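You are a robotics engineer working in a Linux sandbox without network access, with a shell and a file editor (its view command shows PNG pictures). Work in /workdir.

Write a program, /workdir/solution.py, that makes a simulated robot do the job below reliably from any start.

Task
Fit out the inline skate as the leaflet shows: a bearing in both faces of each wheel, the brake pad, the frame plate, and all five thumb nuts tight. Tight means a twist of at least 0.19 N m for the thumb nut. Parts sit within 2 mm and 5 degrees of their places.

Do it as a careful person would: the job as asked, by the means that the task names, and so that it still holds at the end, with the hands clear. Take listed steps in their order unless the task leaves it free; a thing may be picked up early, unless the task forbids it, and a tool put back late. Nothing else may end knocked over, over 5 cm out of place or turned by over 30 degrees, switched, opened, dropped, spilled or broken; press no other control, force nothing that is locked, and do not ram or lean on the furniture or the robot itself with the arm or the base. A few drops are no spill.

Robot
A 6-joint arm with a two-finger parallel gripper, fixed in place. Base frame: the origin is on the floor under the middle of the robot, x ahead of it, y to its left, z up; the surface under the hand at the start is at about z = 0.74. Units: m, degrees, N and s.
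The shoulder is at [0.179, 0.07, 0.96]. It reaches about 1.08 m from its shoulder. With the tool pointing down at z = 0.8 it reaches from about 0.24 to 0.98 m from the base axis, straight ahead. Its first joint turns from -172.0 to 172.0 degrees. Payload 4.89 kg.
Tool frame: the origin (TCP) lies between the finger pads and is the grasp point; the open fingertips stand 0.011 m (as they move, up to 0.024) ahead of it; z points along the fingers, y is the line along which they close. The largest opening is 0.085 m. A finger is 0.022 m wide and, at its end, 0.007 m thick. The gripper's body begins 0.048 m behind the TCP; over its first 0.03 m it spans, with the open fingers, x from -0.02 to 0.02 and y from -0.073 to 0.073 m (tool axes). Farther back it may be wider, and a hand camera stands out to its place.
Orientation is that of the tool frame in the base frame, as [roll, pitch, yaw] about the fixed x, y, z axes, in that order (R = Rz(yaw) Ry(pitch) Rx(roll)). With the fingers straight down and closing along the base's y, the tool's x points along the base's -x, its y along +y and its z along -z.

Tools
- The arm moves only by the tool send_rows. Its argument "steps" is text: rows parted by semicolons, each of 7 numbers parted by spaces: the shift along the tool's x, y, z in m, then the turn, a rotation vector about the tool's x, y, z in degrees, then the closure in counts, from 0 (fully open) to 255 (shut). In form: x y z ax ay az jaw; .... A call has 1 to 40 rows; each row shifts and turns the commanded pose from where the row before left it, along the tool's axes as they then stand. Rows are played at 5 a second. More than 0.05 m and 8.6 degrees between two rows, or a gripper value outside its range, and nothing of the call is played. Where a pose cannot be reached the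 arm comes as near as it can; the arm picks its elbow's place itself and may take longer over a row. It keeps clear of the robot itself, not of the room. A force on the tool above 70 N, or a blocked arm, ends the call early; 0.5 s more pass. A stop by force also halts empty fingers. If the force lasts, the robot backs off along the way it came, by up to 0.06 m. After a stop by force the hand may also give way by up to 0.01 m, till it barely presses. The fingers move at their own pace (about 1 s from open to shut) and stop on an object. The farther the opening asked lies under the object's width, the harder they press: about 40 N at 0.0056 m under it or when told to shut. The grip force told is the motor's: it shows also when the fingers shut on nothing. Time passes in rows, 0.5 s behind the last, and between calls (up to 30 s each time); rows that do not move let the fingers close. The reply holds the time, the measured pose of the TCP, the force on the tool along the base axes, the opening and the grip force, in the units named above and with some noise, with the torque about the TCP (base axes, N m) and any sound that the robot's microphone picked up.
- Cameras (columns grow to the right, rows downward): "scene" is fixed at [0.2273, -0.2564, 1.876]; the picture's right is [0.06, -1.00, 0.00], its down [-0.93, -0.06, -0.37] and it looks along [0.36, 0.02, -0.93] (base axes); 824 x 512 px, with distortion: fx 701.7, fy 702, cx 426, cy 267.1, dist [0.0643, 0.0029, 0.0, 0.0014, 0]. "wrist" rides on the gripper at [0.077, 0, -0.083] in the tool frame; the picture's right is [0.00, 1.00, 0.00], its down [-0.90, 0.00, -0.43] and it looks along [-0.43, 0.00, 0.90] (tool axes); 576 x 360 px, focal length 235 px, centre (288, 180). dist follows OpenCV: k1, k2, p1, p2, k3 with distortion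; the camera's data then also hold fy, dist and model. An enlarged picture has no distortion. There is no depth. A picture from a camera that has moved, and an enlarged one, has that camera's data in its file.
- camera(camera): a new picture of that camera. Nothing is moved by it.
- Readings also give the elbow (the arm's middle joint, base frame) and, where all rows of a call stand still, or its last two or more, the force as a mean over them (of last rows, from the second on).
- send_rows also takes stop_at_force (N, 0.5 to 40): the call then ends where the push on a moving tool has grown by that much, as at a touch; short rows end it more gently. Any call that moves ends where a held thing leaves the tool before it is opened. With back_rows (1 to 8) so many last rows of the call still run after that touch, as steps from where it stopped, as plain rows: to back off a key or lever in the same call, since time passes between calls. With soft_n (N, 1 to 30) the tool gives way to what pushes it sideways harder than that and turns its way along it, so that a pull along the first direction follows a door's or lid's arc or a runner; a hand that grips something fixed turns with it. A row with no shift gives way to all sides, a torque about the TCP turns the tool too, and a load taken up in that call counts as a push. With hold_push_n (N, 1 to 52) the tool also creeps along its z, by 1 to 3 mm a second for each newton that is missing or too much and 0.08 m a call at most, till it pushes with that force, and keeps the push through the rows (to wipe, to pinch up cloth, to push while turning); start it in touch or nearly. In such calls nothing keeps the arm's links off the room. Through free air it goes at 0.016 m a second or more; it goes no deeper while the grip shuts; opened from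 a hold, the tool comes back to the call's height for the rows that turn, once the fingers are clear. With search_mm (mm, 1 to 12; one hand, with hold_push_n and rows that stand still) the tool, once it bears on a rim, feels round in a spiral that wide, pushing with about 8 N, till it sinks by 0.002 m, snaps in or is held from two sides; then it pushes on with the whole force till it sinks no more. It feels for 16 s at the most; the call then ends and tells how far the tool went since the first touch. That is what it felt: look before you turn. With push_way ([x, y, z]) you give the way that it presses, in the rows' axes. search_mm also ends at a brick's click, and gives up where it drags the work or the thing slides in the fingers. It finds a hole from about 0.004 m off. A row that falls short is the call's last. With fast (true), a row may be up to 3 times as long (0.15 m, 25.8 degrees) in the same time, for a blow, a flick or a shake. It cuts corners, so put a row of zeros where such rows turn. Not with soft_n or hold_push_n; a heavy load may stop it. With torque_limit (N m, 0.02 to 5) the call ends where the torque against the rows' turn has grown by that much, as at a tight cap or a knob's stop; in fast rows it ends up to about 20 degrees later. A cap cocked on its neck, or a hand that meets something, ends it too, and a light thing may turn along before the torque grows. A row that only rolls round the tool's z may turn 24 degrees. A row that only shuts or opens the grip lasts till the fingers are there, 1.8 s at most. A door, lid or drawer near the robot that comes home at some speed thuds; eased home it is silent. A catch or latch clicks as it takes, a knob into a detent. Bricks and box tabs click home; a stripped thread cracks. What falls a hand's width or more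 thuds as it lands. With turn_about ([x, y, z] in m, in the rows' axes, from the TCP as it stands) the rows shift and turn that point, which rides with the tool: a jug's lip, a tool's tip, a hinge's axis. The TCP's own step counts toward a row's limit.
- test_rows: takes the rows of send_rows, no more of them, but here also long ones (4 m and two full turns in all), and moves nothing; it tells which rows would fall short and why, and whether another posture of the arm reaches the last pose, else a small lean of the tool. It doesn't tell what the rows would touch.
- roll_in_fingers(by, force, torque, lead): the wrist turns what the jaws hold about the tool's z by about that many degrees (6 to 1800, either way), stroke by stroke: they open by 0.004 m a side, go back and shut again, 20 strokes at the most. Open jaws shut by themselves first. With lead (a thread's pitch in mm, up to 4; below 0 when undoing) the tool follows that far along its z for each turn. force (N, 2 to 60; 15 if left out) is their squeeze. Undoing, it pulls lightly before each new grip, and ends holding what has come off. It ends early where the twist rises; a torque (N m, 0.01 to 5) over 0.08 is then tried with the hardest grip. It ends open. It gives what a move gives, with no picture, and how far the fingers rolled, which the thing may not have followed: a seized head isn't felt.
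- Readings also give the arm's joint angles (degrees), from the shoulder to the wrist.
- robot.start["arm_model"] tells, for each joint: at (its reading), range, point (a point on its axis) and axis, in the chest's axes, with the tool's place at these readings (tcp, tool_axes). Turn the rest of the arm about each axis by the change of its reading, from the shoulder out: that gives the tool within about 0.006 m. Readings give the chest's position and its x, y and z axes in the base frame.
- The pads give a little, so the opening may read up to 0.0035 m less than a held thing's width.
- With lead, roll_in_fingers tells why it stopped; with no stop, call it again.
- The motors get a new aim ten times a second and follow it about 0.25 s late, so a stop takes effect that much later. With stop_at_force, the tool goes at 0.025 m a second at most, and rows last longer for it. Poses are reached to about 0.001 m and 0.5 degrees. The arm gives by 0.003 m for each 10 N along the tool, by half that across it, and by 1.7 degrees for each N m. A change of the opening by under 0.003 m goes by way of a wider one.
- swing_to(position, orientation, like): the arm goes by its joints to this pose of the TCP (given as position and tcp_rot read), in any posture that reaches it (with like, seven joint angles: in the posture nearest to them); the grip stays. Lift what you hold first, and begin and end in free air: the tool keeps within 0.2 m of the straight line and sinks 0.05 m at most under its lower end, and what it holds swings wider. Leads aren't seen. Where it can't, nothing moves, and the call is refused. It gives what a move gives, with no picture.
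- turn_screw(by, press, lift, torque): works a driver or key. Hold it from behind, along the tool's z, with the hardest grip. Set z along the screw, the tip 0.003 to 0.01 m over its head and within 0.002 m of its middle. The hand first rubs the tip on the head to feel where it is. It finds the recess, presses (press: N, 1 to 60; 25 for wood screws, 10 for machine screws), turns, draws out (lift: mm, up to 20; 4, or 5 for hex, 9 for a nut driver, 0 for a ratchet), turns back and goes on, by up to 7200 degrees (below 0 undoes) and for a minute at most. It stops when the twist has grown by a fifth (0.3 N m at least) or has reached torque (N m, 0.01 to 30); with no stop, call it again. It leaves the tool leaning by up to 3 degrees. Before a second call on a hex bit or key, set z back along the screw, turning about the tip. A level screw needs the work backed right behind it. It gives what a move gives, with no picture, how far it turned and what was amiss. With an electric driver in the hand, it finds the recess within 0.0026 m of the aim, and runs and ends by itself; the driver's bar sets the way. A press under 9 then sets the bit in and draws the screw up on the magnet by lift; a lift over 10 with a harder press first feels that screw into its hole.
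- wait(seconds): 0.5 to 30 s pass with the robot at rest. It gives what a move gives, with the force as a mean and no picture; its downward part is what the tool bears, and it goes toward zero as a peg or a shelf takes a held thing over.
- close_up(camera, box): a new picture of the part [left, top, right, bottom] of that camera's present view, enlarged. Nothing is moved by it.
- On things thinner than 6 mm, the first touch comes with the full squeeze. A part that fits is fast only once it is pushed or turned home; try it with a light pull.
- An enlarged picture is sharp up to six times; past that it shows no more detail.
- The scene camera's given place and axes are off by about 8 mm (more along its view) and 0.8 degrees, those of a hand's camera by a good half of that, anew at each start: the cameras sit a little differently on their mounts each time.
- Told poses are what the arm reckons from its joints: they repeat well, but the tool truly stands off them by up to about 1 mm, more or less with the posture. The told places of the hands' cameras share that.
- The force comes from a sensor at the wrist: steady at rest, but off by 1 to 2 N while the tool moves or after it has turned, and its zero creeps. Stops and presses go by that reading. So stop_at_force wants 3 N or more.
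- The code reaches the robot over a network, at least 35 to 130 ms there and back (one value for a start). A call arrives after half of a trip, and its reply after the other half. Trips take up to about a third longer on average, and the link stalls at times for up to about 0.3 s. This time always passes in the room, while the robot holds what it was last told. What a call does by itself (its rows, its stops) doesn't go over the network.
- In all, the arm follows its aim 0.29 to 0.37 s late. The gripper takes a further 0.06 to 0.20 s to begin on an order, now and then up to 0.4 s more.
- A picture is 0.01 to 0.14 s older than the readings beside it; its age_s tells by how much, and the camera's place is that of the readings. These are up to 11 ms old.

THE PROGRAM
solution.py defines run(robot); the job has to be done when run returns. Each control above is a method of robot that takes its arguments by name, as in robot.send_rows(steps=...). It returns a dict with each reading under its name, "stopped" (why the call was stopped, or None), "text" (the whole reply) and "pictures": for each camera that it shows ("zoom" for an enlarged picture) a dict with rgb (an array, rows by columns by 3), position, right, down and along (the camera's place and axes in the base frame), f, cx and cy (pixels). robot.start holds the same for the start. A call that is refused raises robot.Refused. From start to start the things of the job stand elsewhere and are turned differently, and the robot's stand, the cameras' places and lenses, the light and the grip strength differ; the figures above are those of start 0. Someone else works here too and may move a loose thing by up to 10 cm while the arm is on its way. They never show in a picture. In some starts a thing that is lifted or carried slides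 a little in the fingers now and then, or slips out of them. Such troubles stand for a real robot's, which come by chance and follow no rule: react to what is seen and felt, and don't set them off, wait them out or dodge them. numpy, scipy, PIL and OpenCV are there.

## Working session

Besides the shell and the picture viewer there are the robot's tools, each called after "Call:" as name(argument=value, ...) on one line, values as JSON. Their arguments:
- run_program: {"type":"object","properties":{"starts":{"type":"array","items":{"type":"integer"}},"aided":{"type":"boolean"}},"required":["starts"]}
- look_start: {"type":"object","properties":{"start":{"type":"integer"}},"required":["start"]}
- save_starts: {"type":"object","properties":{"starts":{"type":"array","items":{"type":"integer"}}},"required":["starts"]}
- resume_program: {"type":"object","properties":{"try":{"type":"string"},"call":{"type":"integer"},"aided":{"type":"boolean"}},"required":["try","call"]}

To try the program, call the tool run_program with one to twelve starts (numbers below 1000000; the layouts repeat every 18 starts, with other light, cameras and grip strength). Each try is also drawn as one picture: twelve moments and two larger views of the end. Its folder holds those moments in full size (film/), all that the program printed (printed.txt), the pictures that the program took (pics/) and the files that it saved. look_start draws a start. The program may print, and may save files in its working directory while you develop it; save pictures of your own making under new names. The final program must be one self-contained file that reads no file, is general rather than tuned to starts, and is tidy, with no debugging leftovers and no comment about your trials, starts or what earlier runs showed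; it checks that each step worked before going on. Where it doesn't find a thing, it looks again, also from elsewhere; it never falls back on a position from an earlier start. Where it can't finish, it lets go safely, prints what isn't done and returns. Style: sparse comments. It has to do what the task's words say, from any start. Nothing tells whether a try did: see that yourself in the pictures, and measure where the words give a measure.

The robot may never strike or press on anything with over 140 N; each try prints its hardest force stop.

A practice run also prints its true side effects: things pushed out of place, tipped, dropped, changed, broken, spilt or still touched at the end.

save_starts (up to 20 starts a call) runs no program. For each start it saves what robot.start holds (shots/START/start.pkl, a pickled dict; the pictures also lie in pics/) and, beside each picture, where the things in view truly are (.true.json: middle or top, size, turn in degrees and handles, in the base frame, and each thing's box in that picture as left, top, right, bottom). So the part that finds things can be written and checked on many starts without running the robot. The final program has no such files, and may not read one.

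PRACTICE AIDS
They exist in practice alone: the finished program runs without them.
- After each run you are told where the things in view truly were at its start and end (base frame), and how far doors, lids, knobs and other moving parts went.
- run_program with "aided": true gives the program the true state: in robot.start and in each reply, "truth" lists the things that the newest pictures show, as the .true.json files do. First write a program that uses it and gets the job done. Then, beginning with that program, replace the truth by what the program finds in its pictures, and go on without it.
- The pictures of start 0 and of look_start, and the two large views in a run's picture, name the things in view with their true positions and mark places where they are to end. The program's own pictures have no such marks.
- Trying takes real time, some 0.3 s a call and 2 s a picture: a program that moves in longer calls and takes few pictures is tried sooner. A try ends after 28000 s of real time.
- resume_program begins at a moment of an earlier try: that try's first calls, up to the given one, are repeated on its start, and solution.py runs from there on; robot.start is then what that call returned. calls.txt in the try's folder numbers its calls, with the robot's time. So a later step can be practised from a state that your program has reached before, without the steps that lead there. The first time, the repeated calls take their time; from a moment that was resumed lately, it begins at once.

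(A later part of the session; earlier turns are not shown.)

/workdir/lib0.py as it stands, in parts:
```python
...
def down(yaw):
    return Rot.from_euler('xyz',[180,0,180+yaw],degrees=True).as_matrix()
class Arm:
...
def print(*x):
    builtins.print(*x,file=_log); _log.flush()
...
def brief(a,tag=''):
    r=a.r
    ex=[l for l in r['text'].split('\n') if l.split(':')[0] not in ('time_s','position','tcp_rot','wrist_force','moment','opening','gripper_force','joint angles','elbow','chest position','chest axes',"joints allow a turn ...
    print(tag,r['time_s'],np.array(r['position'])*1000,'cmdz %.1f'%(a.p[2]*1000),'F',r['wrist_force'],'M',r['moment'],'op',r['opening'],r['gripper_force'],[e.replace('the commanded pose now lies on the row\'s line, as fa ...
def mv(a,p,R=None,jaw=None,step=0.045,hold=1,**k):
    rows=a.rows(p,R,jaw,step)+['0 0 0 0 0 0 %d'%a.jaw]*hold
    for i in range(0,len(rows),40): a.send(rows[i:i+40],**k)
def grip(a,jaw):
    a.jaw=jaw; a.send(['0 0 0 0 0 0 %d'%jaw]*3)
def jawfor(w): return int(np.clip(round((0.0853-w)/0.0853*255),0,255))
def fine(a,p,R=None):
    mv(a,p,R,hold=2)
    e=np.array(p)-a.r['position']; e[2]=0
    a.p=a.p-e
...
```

```bash
cd /workdir; cat > body.py <<'E'
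Z=lambda z:np.array([0,0,z])
def run(robot):
    a=Arm(robot); a.R=down(45); a.jaw=jawfor(0.043)
    def where():
        r=robot.camera(camera='wrist')
        t=[t for t in r['truth'] if 'plate' in t['name']]
        print('    ',t[0]['centre'],t[0]['yaw'],t[0]['tilt'],t[0]['foot_top_z']) if t else None
    u=np.array([np.cos(.14),np.sin(.14),0])
    P=np.array([0.7275,-0.3775,0])+0.0175*u
    mv(a,P+Z(0.92),down(8),jawfor(0.07)); fine(a,P+Z(0.80)); mv(a,P+Z(0.745+0.02),step=0.01); grip(a,255); brief(a,'plate'); where()
    for z in (0.79,0.82,0.86,0.9):
        mv(a,P+Z(z),step=0.01); brief(a); where()
    for x in (-.05,-.1,-.15,-.1,-.05,0):
        mv(a,P+Z(0.90)+[x,0,0],step=0.02); brief(a); where()
E
cat lib0.py body.py > solution.py; awk '$2>245 && $2<258' runs/011_start14/calls.txt
```

```text
136 246.5 s send_rows
137 247.9 s send_rows
138 249.6 s send_rows
139 249.6 s camera
140 252.1 s send_rows
141 255.1 s send_rows
142 256.6 s send_rows
143 257.8 s send_rows
144 257.9 s camera
```

Call:
resume_program(try="runs/010_start14", call=132, aided=true)

```text
start 14: the program ran to its end; ended at 262 s after 25 calls; force stops 0; side effects: sk frame is still touched; picture: runs/013_start14/film.png
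truly, at the start (base frame, m): ball bearing middle [0.587, 0.166, 0.76], turned -90.0 degrees; ball bearing middle [0.587, 0.11, 0.76], turned -90.0 degrees; ball bearing middle [0.643, 0.166, 0.76], turned -90.0 degrees; ball bearing middle [0.643, 0.11, 0.76], turned -90.0 degrees; ball bearing middle [0.699, 0.166, 0.76], turned -90.0 degrees; ball bearing middle [0.699, 0.11, 0.76], turned -90.0 degrees; ball bearing middle [0.755, 0.166, 0.76], turned -90.0 degrees; ball bearing middle [0.755, 0.11, 0.76], turned -90.0 degrees; skate wheel middle [0.555, 0.279, 0.751], turned -31.0 degrees; skate wheel middle [0.72, 0.3, 0.751], turned 47.0 degrees; skate wheel middle [0.56, -0.076, 0.751], turned 169.0 degrees; skate wheel middle [0.856, 0.307, 0.751], turned 64.0 degrees; brake pad middle [0.617, -0.476, 0.751], turned 28.0 degrees; outer frame plate middle [0.728, -0.377, 0.755], turned 8.0 degrees; thumb nut middle [0.779, -0.583, 0.747], turned 36.0 degrees; thumb nut middle [0.568, -0.614, 0.747], turned -104.0 degrees
truly, at the end (base frame, m): ball bearing middle [0.65, -0.099, 0.805], turned -107.0 degrees; ball bearing middle [0.65, -0.037, 0.805], turned -90.0 degrees; ball bearing middle [0.65, -0.223, 0.805], turned -88.0 degrees; ball bearing middle [0.65, -0.161, 0.805], turned -89.0 degrees; skate wheel middle [0.65, -0.099, 0.798], turned 9.0 degrees; skate wheel middle [0.649, -0.161, 0.798], turned 85.0 degrees; skate wheel middle [0.65, -0.037, 0.798], turned -153.0 degrees; skate wheel middle [0.65, -0.222, 0.798], turned 104.0 degrees; brake pad middle [0.658, -0.28, 0.798], turned 73.0 degrees; outer frame plate middle [0.727, -0.378, 0.885], turned 8.0 degrees; thumb nut middle [0.779, -0.583, 0.747], turned 36.0 degrees; thumb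 nut middle [0.568, -0.614, 0.747], turned -104.0 degrees; thumb nut middle [0.621, -0.666, 0.747], turned 178.0 degrees; thumb nut middle [0.543, -0.473, 0.747], turned -96.0 degrees; frame rest middle [0.728, -0.377, 0.746], turned 8.0 degrees; leaflet middle [0.949, -0.02, 0.873], turned -90.0 degrees
```

```bash
cd /workdir; d=$(ls -d runs/* | tail -1); echo $d; cat $d/log.txt | paste - -
```

```text
runs/013_start14
plate 246.7 [ 745.  -374.7  765.1] cmdz 765.0 F [0.0, 1.3, -0.6] M [-0.25, -0.01, -0.02] op 0.05 32.3 ['mean force: [-0.22, 1.45, -0.68]']	     [0.728, -0.377, 0.755] 8.0 0 [0.752, 0.758]
 248.2 [ 745.  -375.5  789.2] cmdz 790.0 F [-0.3, 1.4, -2.9] M [-0.23, -0.07, -0.05] op 0.05 33.1 []	     [0.728, -0.378, 0.779] 8.0 0 [0.776, 0.783]
 249.7 [ 744.8 -375.3  819.7] cmdz 820.0 F [-0.6, 1.1, -3.8] M [-0.21, -0.1, -0.06] op 0.05 32.1 []	     [0.727, -0.378, 0.81] 8.0 0 [0.807, 0.813]
 251.6 [ 745.  -375.6  859.6] cmdz 860.0 F [0.0, 0.8, -3.1] M [-0.16, -0.02, -0.07] op 0.05 32.9 []	     [0.728, -0.378, 0.85] 8.0 0 [0.847, 0.853]
 253.5 [ 745.4 -375.6  899.7] cmdz 900.0 F [-0.7, 0.4, -3.0] M [-0.1, -0.13, -0.05] op 0.05 32.2 []	     [0.728, -0.378, 0.89] 8.0 0 [0.887, 0.893]
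 255.0 [ 695.7 -375.   899.6] cmdz 900.0 F [-0.3, 1.1, -3.6] M [-0.19, -0.06, -0.06] op 0.05 33.0 []	     [0.678, -0.378, 0.885] 8.0 5 [0.871, 0.899]
 256.4 [ 645. -376.  900.] cmdz 900.0 F [-0.3, 0.9, -3.2] M [-0.16, -0.06, -0.06] op 0.05 32.5 []	     [0.627, -0.378, 0.885] 8.0 5 [0.871, 0.899]
 257.9 [ 595.2 -375.7  899.9] cmdz 900.0 F [0.2, 1.1, -3.1] M [-0.19, 0.01, -0.06] op 0.05 33.1 []	     [0.577, -0.378, 0.885] 8.0 5 [0.871, 0.899]
 259.4 [ 644.9 -374.9  899.6] cmdz 900.0 F [-0.8, 1.1, -2.4] M [-0.21, -0.14, -0.05] op 0.05 32.5 []	     [0.627, -0.378, 0.885] 8.0 5 [0.87, 0.899]
 260.9 [ 695.1 -374.7  899.6] cmdz 900.0 F [-0.3, 1.4, -3.0] M [-0.24, -0.06, -0.06] op 0.05 32.6 []	     [0.677, -0.378, 0.885] 8.0 5 [0.87, 0.899]
 262.4 [ 745.3 -375.   899.6] cmdz 900.0 F [-0.7, 0.8, -3.0] M [-0.17, -0.13, -0.06] op 0.05 32.8 []	     [0.727, -0.378, 0.885] 8.0 5 [0.871, 0.899]
```

```bash
cd /workdir; ls; cat lib0.py; echo ------; cat vis0.py; echo ------; cat t1.py
```

```text
S14.pkl
body.py
cal14.npy
lib0.py
mont.py
pics
runs
shots
solution.py
start0
t1.py
t2.py
t3.py
t4.py
view
vis0.py
import numpy as np, pickle
from scipy.spatial.transform import Rotation as Rot
def rot_of(r): return Rot.from_euler('xyz', r['tcp_rot'], degrees=True).as_matrix()
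def down(yaw):
    return Rot.from_euler('xyz',[180,0,180+yaw],degrees=True).as_matrix()
class Arm:
    def __init__(s, robot):
        s.robot=robot; s.r=robot.start; s.jaw=0
        s.p=np.array(s.r['position']); s.R=rot_of(s.r); s.shots=[]
    def take(s,r):
        s.r=r; return r
    def meas(s): return np.array(s.r['position']), rot_of(s.r)
    def sync(s): s.p,s.R=s.meas()
    def rows(s,p,R=None,jaw=None,step=0.045,n=None):
        R=s.R if R is None else R
        if jaw is not None: s.jaw=jaw
        p=np.array(p,float)
        rv=Rot.from_matrix(s.R.T@R).as_rotvec()
        n=n or int(max(1,np.ceil(np.linalg.norm(p-s.p)/step),np.ceil(np.degrees(np.linalg.norm(rv))/8.3)))
        out=[];Rc=s.R
        for i in range(n):
            d=Rc.T@(p-s.p)/n
            out.append(' '.join('%.6f'%v for v in [*d,*np.degrees(rv/n)])+' %d'%s.jaw)
            Rc=Rc@Rot.from_rotvec(rv/n).as_matrix()
        s.p,s.R=p,R
        return out
    def send(s,rows,**k):
        r=s.take(s.robot.send_rows(steps='; '.join(rows),**k))
        return r
    def go(s,p,R=None,jaw=None,step=0.045,n=None,**k):
        r=s.send(s.rows(p,R,jaw,step,n),**k)
        s.show('go')
        return r
    def show(s,tag=''):
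        r=s.r;p,R=s.meas()
        print(tag,'t',r['time_s'],'pos',r['position'],'err mm',np.round((p-s.p)*1000,1),'deg',np.round(np.degrees(Rot.from_matrix(R@s.R.T).as_rotvec()),2),'F',r['wrist_force'],'M',r['moment'],'open',r['opening'],r['gripper_force'],'stop',r['stopped'],'pics',list(r.get('pictures',{})))
    def pic(s,box=None,cam='wrist'):
        r=s.robot.camera(camera=cam) if box is None else s.robot.close_up(camera=cam,box=[int(b) for b in box])
        c=list(r['pictures'].values())[0]
        s.shots.append(dict(c,tcp=s.meas(),truth=r.get('truth')))
        return c
    def dump(s,name='shots.pkl'):
        pickle.dump(s.shots,open(name,'wb'))
CAM_P=np.array([0.077,0,-0.083])
def project(c,P):
    d=np.asarray(P)-c['position']
    z=d@c['along']
    return np.stack([c['cx']+c['f']*(d@c['right'])/z,c['cy']+c['f']*(d@c['down'])/z],-1)
def wcam(p,R):
    a=np.radians(25.5)
    return dict(position=p+R@CAM_P,right=R@[0,1,0],down=R@[-np.cos(a),0,-np.sin(a)],along=R@[-np.sin(a),0,np.cos(a)],f=234.7,cx=288,cy=180)
def zoom_at(a,P,k):
    u=project(wcam(*a.meas()),P); w,h=576/k,360/k
    l=np.clip(u[0]-w/2,0,576-w);t=np.clip(u[1]-h/2,0,360-h)
    return a.pic([l,t,l+w,t+h])
def view(a,P,yaw,dist,ang=0,tilt=0):
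    """camera at dist from P, line of sight ang from the vertical"""
    R=down(yaw)@Rot.from_euler('y',tilt,degrees=True).as_matrix()
    f=down(yaw)@[-np.sin(np.radians(ang)),0,np.cos(np.radians(ang))]
    p=np.array(P)-dist*f-R@CAM_P
    rows=a.rows(p,R)
    for i in range(0,len(rows),38): a.send(rows[i:i+38]+['0 0 0 0 0 0 %d'%a.jaw])
    a.show('view')
import builtins
_log=open('log.txt','w')
def print(*x):
    builtins.print(*x,file=_log); _log.flush()
np.set_printoptions(precision=2,suppress=True,linewidth=200)
def touch(a,z,f=4,step=0.003):
    p0=a.p.copy()
    r=a.send(a.rows([p0[0],p0[1],z],step=step),stop_at_force=f)
    if r['stopped']: a.p=np.array([p0[0],p0[1],r['position'][2]])
    return r
def brief(a,tag=''):
    r=a.r
    ex=[l for l in r['text'].split('\n') if l.split(':')[0] not in ('time_s','position','tcp_rot','wrist_force','moment','opening','gripper_force','joint angles','elbow','chest position','chest axes',"joints allow a turn about the tool's z of")]
    print(tag,r['time_s'],np.array(r['position'])*1000,'cmdz %.1f'%(a.p[2]*1000),'F',r['wrist_force'],'M',r['moment'],'op',r['opening'],r['gripper_force'],[e.replace('the commanded pose now lies on the row\'s line, as far along as the tool got','').replace('the force on the tool changed by as much as was asked','force') for e in ex])
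def mv(a,p,R=None,jaw=None,step=0.045,hold=1,**k):
    rows=a.rows(p,R,jaw,step)+['0 0 0 0 0 0 %d'%a.jaw]*hold
    for i in range(0,len(rows),40): a.send(rows[i:i+40],**k)
def grip(a,jaw):
    a.jaw=jaw; a.send(['0 0 0 0 0 0 %d'%jaw]*3)
def jawfor(w): return int(np.clip(round((0.0853-w)/0.0853*255),0,255))
def fine(a,p,R=None):
    mv(a,p,R,hold=2)
    e=np.array(p)-a.r['position']; e[2]=0
    a.p=a.p-e
def ramp(a,depth,n,tag):
    for i in range(n):
        mv(a,a.p-[0,0,depth/n],step=0.002,hold=1); brief(a,tag)
------
import numpy as np,cv2,pickle
from scipy.spatial.transform import Rotation as Rot
from scipy.optimize import least_squares
from scipy import ndimage
def axes(c): return np.stack([c['right'],c['down'],c['along']],1)
def project(c,P):
    d=(np.asarray(P,float)-c['position'])@axes(c)
    return np.stack([c['cx']+c['f']*d[...,0]/d[...,2],c['cy']+c['f']*d[...,1]/d[...,2]],-1)
def ray(c,u):
    u=np.asarray(u,float)
    return np.stack([(u[...,0]-c['cx'])/c['f'],(u[...,1]-c['cy'])/c['f'],np.ones(u.shape[:-1])],-1)@axes(c).T
def onplane(c,u,z):
    d=ray(c,u); return c['position']+d*((z-c['position'][2])/d[...,2])[...,None]
def sample(c,img,P):
    u=project(c,P).astype(np.float32)
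    return cv2.remap(img,u[...,0],u[...,1],cv2.INTER_LINEAR,borderMode=cv2.BORDER_CONSTANT,borderValue=np.nan if img.dtype==np.float32 else 0)
def ortho(c,img,P,half,res):
    hx,hy=(half,half) if np.isscalar(half) else half
    gx=np.arange(hx,-hx,-res);gy=np.arange(hy,-hy,-res)
    X,Y=np.meshgrid(gx,gy,indexing='ij')
    return sample(c,img,np.stack([P[0]+X,P[1]+Y,np.full_like(X,P[2])],-1))
def blue(c):
    f=c['rgb'].astype(np.float32); return (f[...,2]-f[...,0])
def ring(c,img,P,edges,win,n=72,it=3):
    P=np.array(P,float); a=np.arange(n)*2*np.pi/n; e=np.stack([np.cos(a),np.sin(a),0*a],1)
    for k in range(it):
        A=[];b=[];W=[]
        for j,(r,sg) in enumerate(edges):
            t=np.linspace(-win,win,41)
            v=sample(c,img,P+e[:,None]*(r+t)[None,:,None])
            g=sg*np.gradient(ndimage.gaussian_filter1d(v,2,axis=1,mode='nearest'),axis=1)
            ok=np.isfinite(g).all(1); g=np.nan_to_num(g)
            g=np.clip(g-0.5*g.max(1,keepdims=True),0,None)
            w=g.sum(1); pos=(g*t).sum(1)/(w+1e-9)
            oh=np.zeros((n,len(edges)));oh[:,j]=1
            A.append(np.c_[e[:,:2],oh][ok]);b.append(pos[ok])
        A=np.vstack(A);b=np.concatenate(b)
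        if len(b)<n*len(edges)*0.8: return None
        w=np.ones(len(b))
        for _ in range(6):
            x=np.linalg.lstsq(A*w[:,None],b*w,rcond=None)[0]; res=b-A@x
            s=1.5*np.median(abs(res))+1e-6; w=1/np.sqrt(1+(res/(2*s))**2)
        P[:2]+=x[:2]
    return P,x[2:]+[r for r,_ in edges],s
def fix(c,x):
    A=axes(c); U,_,V=np.linalg.svd(A);A=U@V
    B=A@Rot.from_rotvec(x[3:6]).as_matrix()
    return dict(c,position=c['position']+A@x[:3],right=B[:,0],down=B[:,1],along=B[:,2],f=c['f']*(1+(x[6] if len(x)>6 else 0)))
------
from vis0 import *
np.set_printoptions(precision=3,suppress=True,linewidth=160)
S=pickle.load(open('runs/005_start14/shots.pkl','rb'))
for c in S[:3]+S[-3:]:
    p,R=c['tcp']; print(c['rgb'].shape,c['f'],c['cx'],c['cy'],R.T@(c['position']-p)*1000,(R.T@axes(c)).T.ravel(),c['age_s'])
B=np.array([[x,y,0.764] for x in [.587,.643,.699,.755] for y in [.166,.11]])
for sel in [range(0,14,2),range(1,14,2)]:
  x=np.zeros(7); P=B.copy()
  for it in range(3):
    obs=[]
    for i in sel:
        c=fix(S[i],x); img=blue(c)
        for j,b in enumerate(P):
            b=b.copy()
            if it==0:
                o=ortho(c,img,b,0.02,0.0005)
                if not np.isfinite(o).all(): continue
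                m=np.clip(o-20,0,None)
                if m.sum()<100: continue
                cy,cx=ndimage.center_of_mass(m); b[0]+=0.02-cy*.0005;b[1]+=.02-cx*.0005
            r=ring(c,img,b,[(0.0061,1),(0.0091,-1)],0.0015)
            if r is None or r[2]>0.00015: continue
            obs.append((i,j,project(c,r[0])))
            if it==2 and j==1: print(i,j,r[0]*1000,r[1]*1000,r[2]*1000)
    def res(v):
        Q=v[7:].reshape(-1,3); cs={i:fix(S[i],v[:7]) for i in sel}
        return np.concatenate([(project(cs[i],Q[j])-u)/S[i]['f']*np.linalg.norm(Q[j]-S[i]['position'])*1000 for i,j,u in obs])
    sol=least_squares(res,np.r_[x,P.ravel()],loss='soft_l1',f_scale=0.2,x_scale=1e-3)
    x=sol.x[:7];P=sol.x[7:].reshape(-1,3)
    print(len(obs),'rms',np.sqrt(np.mean(sol.fun**2)),x[:3]*1000,np.degrees(x[3:6]),x[6])
  print(P*1000)
  r=sol.fun.reshape(-1,2)
  for i in sel: print(i,r[[o[0]==i for o in obs]].mean(0),r[[o[0]==i for o in obs]].std(0))
np.save('cal14.npy',x)
```

```bash
cd /workdir; cat body.py; ls runs; cat mont.py; ls shots/3 shots/3/pics; cat shots/3/pics/*wrist.json; cat shots/3/pics/*scene.true.json | head -c 3000
```

```text
Z=lambda z:np.array([0,0,z])
def run(robot):
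    a=Arm(robot); a.R=down(45); a.jaw=jawfor(0.043)
    def where():
        r=robot.camera(camera='wrist')
        t=[t for t in r['truth'] if 'plate' in t['name']]
        print('    ',t[0]['centre'],t[0]['yaw'],t[0]['tilt'],t[0]['foot_top_z']) if t else None
    u=np.array([np.cos(.14),np.sin(.14),0])
    P=np.array([0.7275,-0.3775,0])+0.0175*u
    mv(a,P+Z(0.92),down(8),jawfor(0.07)); fine(a,P+Z(0.80)); mv(a,P+Z(0.745+0.02),step=0.01); grip(a,255); brief(a,'plate'); where()
    for z in (0.79,0.82,0.86,0.9):
        mv(a,P+Z(z),step=0.01); brief(a); where()
    for x in (-.05,-.1,-.15,-.1,-.05,0):
        mv(a,P+Z(0.90)+[x,0,0],step=0.02); brief(a); where()
002_start1
003_start0
004_start14
005_start14
006_start14
007_start14
008_start14
009_start14
010_start14
011_start14
012_start14
012_start2
013_start14
import sys,glob,numpy as np,cv2
from PIL import Image
def mont(files,out,cols=2,size=(800,500)):
    ims=[]
    for f in files:
        im=np.array(Image.open(f).convert('RGB')) if isinstance(f,str) else f
        im=cv2.resize(im,size,interpolation=cv2.INTER_CUBIC if im.shape[1]<size[0] else cv2.INTER_AREA)
        if isinstance(f,str): cv2.putText(im,f.split('/')[-1][:-4],(5,18),0,0.6,(255,255,0),1)
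        ims.append(im)
    while len(ims)%cols: ims.append(np.zeros_like(ims[0]))
    Image.fromarray(np.vstack([np.hstack(ims[i:i+cols]) for i in range(0,len(ims),cols)])).save(out)
if __name__=='__main__':
    cols=int(sys.argv[1]); w=int(sys.argv[2])
    mont(sys.argv[3:],'/workdir/view/a.png',cols,(w,w*5//8))
shots/3:
pics
start.pkl

shots/3/pics:
000_scene.json
000_scene.png
000_scene.true.json
000_wrist.json
000_wrist.png
000_wrist.true.json
{"position": [0.3152, -0.4838, 1.1239], "right": [-0.0033, 1.0, 0.0002], "down": [0.9023, 0.0028, 0.4311], "along": [0.4311, 0.0016, -0.9023], "f": 234.7, "cx": 288.0, "cy": 180.0, "age_s": 0.031}{"time_s": 0.0, "things": [{"name": "ball bearing", "centre": [0.516, 0.133, 0.76], "size": [0.022, 0.021, 0.007], "yaw": -90.0, "tilt": 0, "foot_top_z": [0.757, 0.764], "box": [407, 355, 420, 368]}, {"name": "ball bearing", "centre": [0.516, 0.077, 0.76], "size": [0.022, 0.021, 0.007], "yaw": -90.0, "tilt": 0, "foot_top_z": [0.757, 0.764], "box": [426, 331, 438, 343]}, {"name": "ball bearing", "centre": [0.572, 0.133, 0.76], "size": [0.022, 0.021, 0.007], "yaw": -90.0, "tilt": 0, "foot_top_z": [0.757, 0.764], "box": [381, 338, 394, 351]}, {"name": "ball bearing", "centre": [0.572, 0.077, 0.76], "size": [0.022, 0.021, 0.007], "yaw": -90.0, "tilt": 0, "foot_top_z": [0.757, 0.764], "box": [400, 315, 412, 327]}, {"name": "ball bearing", "centre": [0.628, 0.133, 0.76], "size": [0.022, 0.021, 0.007], "yaw": -90.0, "tilt": 0, "foot_top_z": [0.757, 0.764], "box": [355, 323, 367, 336]}, {"name": "ball bearing", "centre": [0.628, 0.077, 0.76], "size": [0.022, 0.021, 0.007], "yaw": -90.0, "tilt": 0, "foot_top_z": [0.757, 0.764], "box": [374, 300, 386, 312]}, {"name": "ball bearing", "centre": [0.684, 0.133, 0.76], "size": [0.022, 0.021, 0.007],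 "yaw": -90.0, "tilt": 0, "foot_top_z": [0.757, 0.764], "box": [330, 308, 343, 320]}, {"name": "ball bearing", "centre": [0.684, 0.077, 0.76], "size": [0.022, 0.021, 0.007], "yaw": -90.0, "tilt": 0, "foot_top_z": [0.757, 0.764], "box": [349, 286, 362, 298]}, {"name": "skate wheel", "centre": [0.566, 0.307, 0.751], "size": [0.058, 0.058, 0.022], "yaw": 16.0, "tilt": 0, "foot_top_z": [0.74, 0.762], "box": [306, 413, 344, 450]}, {"name": "skate wheel", "centre": [0.431, 0.033, 0.751], "size": [0.058, 0.058, 0.022], "yaw": 126.0, "tilt": 0, "foot_top_z": [0.74, 0.762], "box": [471, 330, 504, 361]}, {"name": "skate wheel", "centre": [0.653, 0.218, 0.751], "size": [0.058, 0.058, 0.022], "yaw": -14.0, "tilt": 0, "foot_top_z": [0.74, 0.762], "box": [303, 345, 337, 377]}, {"name": "skate wheel", "centre": [0.816, 0.235, 0.751], "size": [0.058, 0.058, 0.022], "yaw": -98.0, "tilt": 0, "foot_top_z": [0.74, 0.762], "box": [225, 308, 260, 338]}, {"name": "brake pad", "centre": [0.455, -0.226, 0.751], "size": [0.038, 0.036, 0.022], "yaw": -2.0, "tilt": 0, "foot_top_z": [0.74, 0.762], "box": [533, 232, 553, 252]}, {"name": "outer frame plate", "centre": [0.6, -0.405, 0.755], "size": [0.272, 0.05, 0.006], "yaw": 0.0, "tilt": 0, "foot_top_z": [0.752, 0.758], "box": [462, 127, 584, 192]}, {"name": "thumb nut", "centre": [0.67, -0.608, 0.747], "size": [0.025, 0.025, 0.014], "yaw": 49.0, "tilt": 0, "foot_top_z": [0.74, 0.754], "box": [531, 94, 542, 105]}, {"name": "thumb nut", "centre": [0.484, -0.326, 0.747], "size": [0.025, 0.025, 0.014], "yaw": 109.0, "tilt": 0, "foot_top_z": [0.74, 0.754], "box": [546, 198, 559, 211]}]}
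```

```bash
cd /workdir; python3 mont.py 3 660 shots/{0,1,2,3,4,5,6,7,8}/pics/000_scene.png; cp view/a.png view/b.png; python3 mont.py 3 660 shots/{9,10,11,12,13,14,15,16,17}/pics/000_scene.png; ls runs/005_start14/pics runs/010_start14/pics runs/010_start14 | head -80
```

```text
runs/005_start14/pics:
000_scene.json
000_scene.png
000_wrist.json
000_wrist.png
003_wrist.json
003_wrist.png
004_zoom.json
004_zoom.png
007_wrist.json
007_wrist.png
008_zoom.json
008_zoom.png
010_wrist.json
010_wrist.png
011_zoom.json
011_zoom.png
014_wrist.json
014_wrist.png
015_zoom.json
015_zoom.png
017_wrist.json
017_wrist.png
018_zoom.json
018_zoom.png
021_wrist.json
021_wrist.png
022_zoom.json
022_zoom.png
024_wrist.json
024_wrist.png
025_zoom.json
025_zoom.png
027_zoom.json
027_zoom.png
030_zoom.json
030_zoom.png
032_zoom.json
032_zoom.png
034_zoom.json
034_zoom.png
037_zoom.json
037_zoom.png
040_wrist.json
040_wrist.png
043_wrist.json
043_wrist.png
044_zoom.json
044_zoom.png
048_wrist.json
048_wrist.png
050_wrist.json
050_wrist.png
051_zoom.json
051_zoom.png
057_zoom.json
057_zoom.png
059_zoom.json
059_zoom.png
063_wrist.json
063_wrist.png
065_wrist.json
065_wrist.png

runs/010_start14:
calls.txt
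film
film.png
log.txt
pics
printed.txt
solution.py

runs/010_start14/pics:
000_scene.json
000_scene.png
000_wrist.json
000_wrist.png
065_zoom.json
065_zoom.png
```

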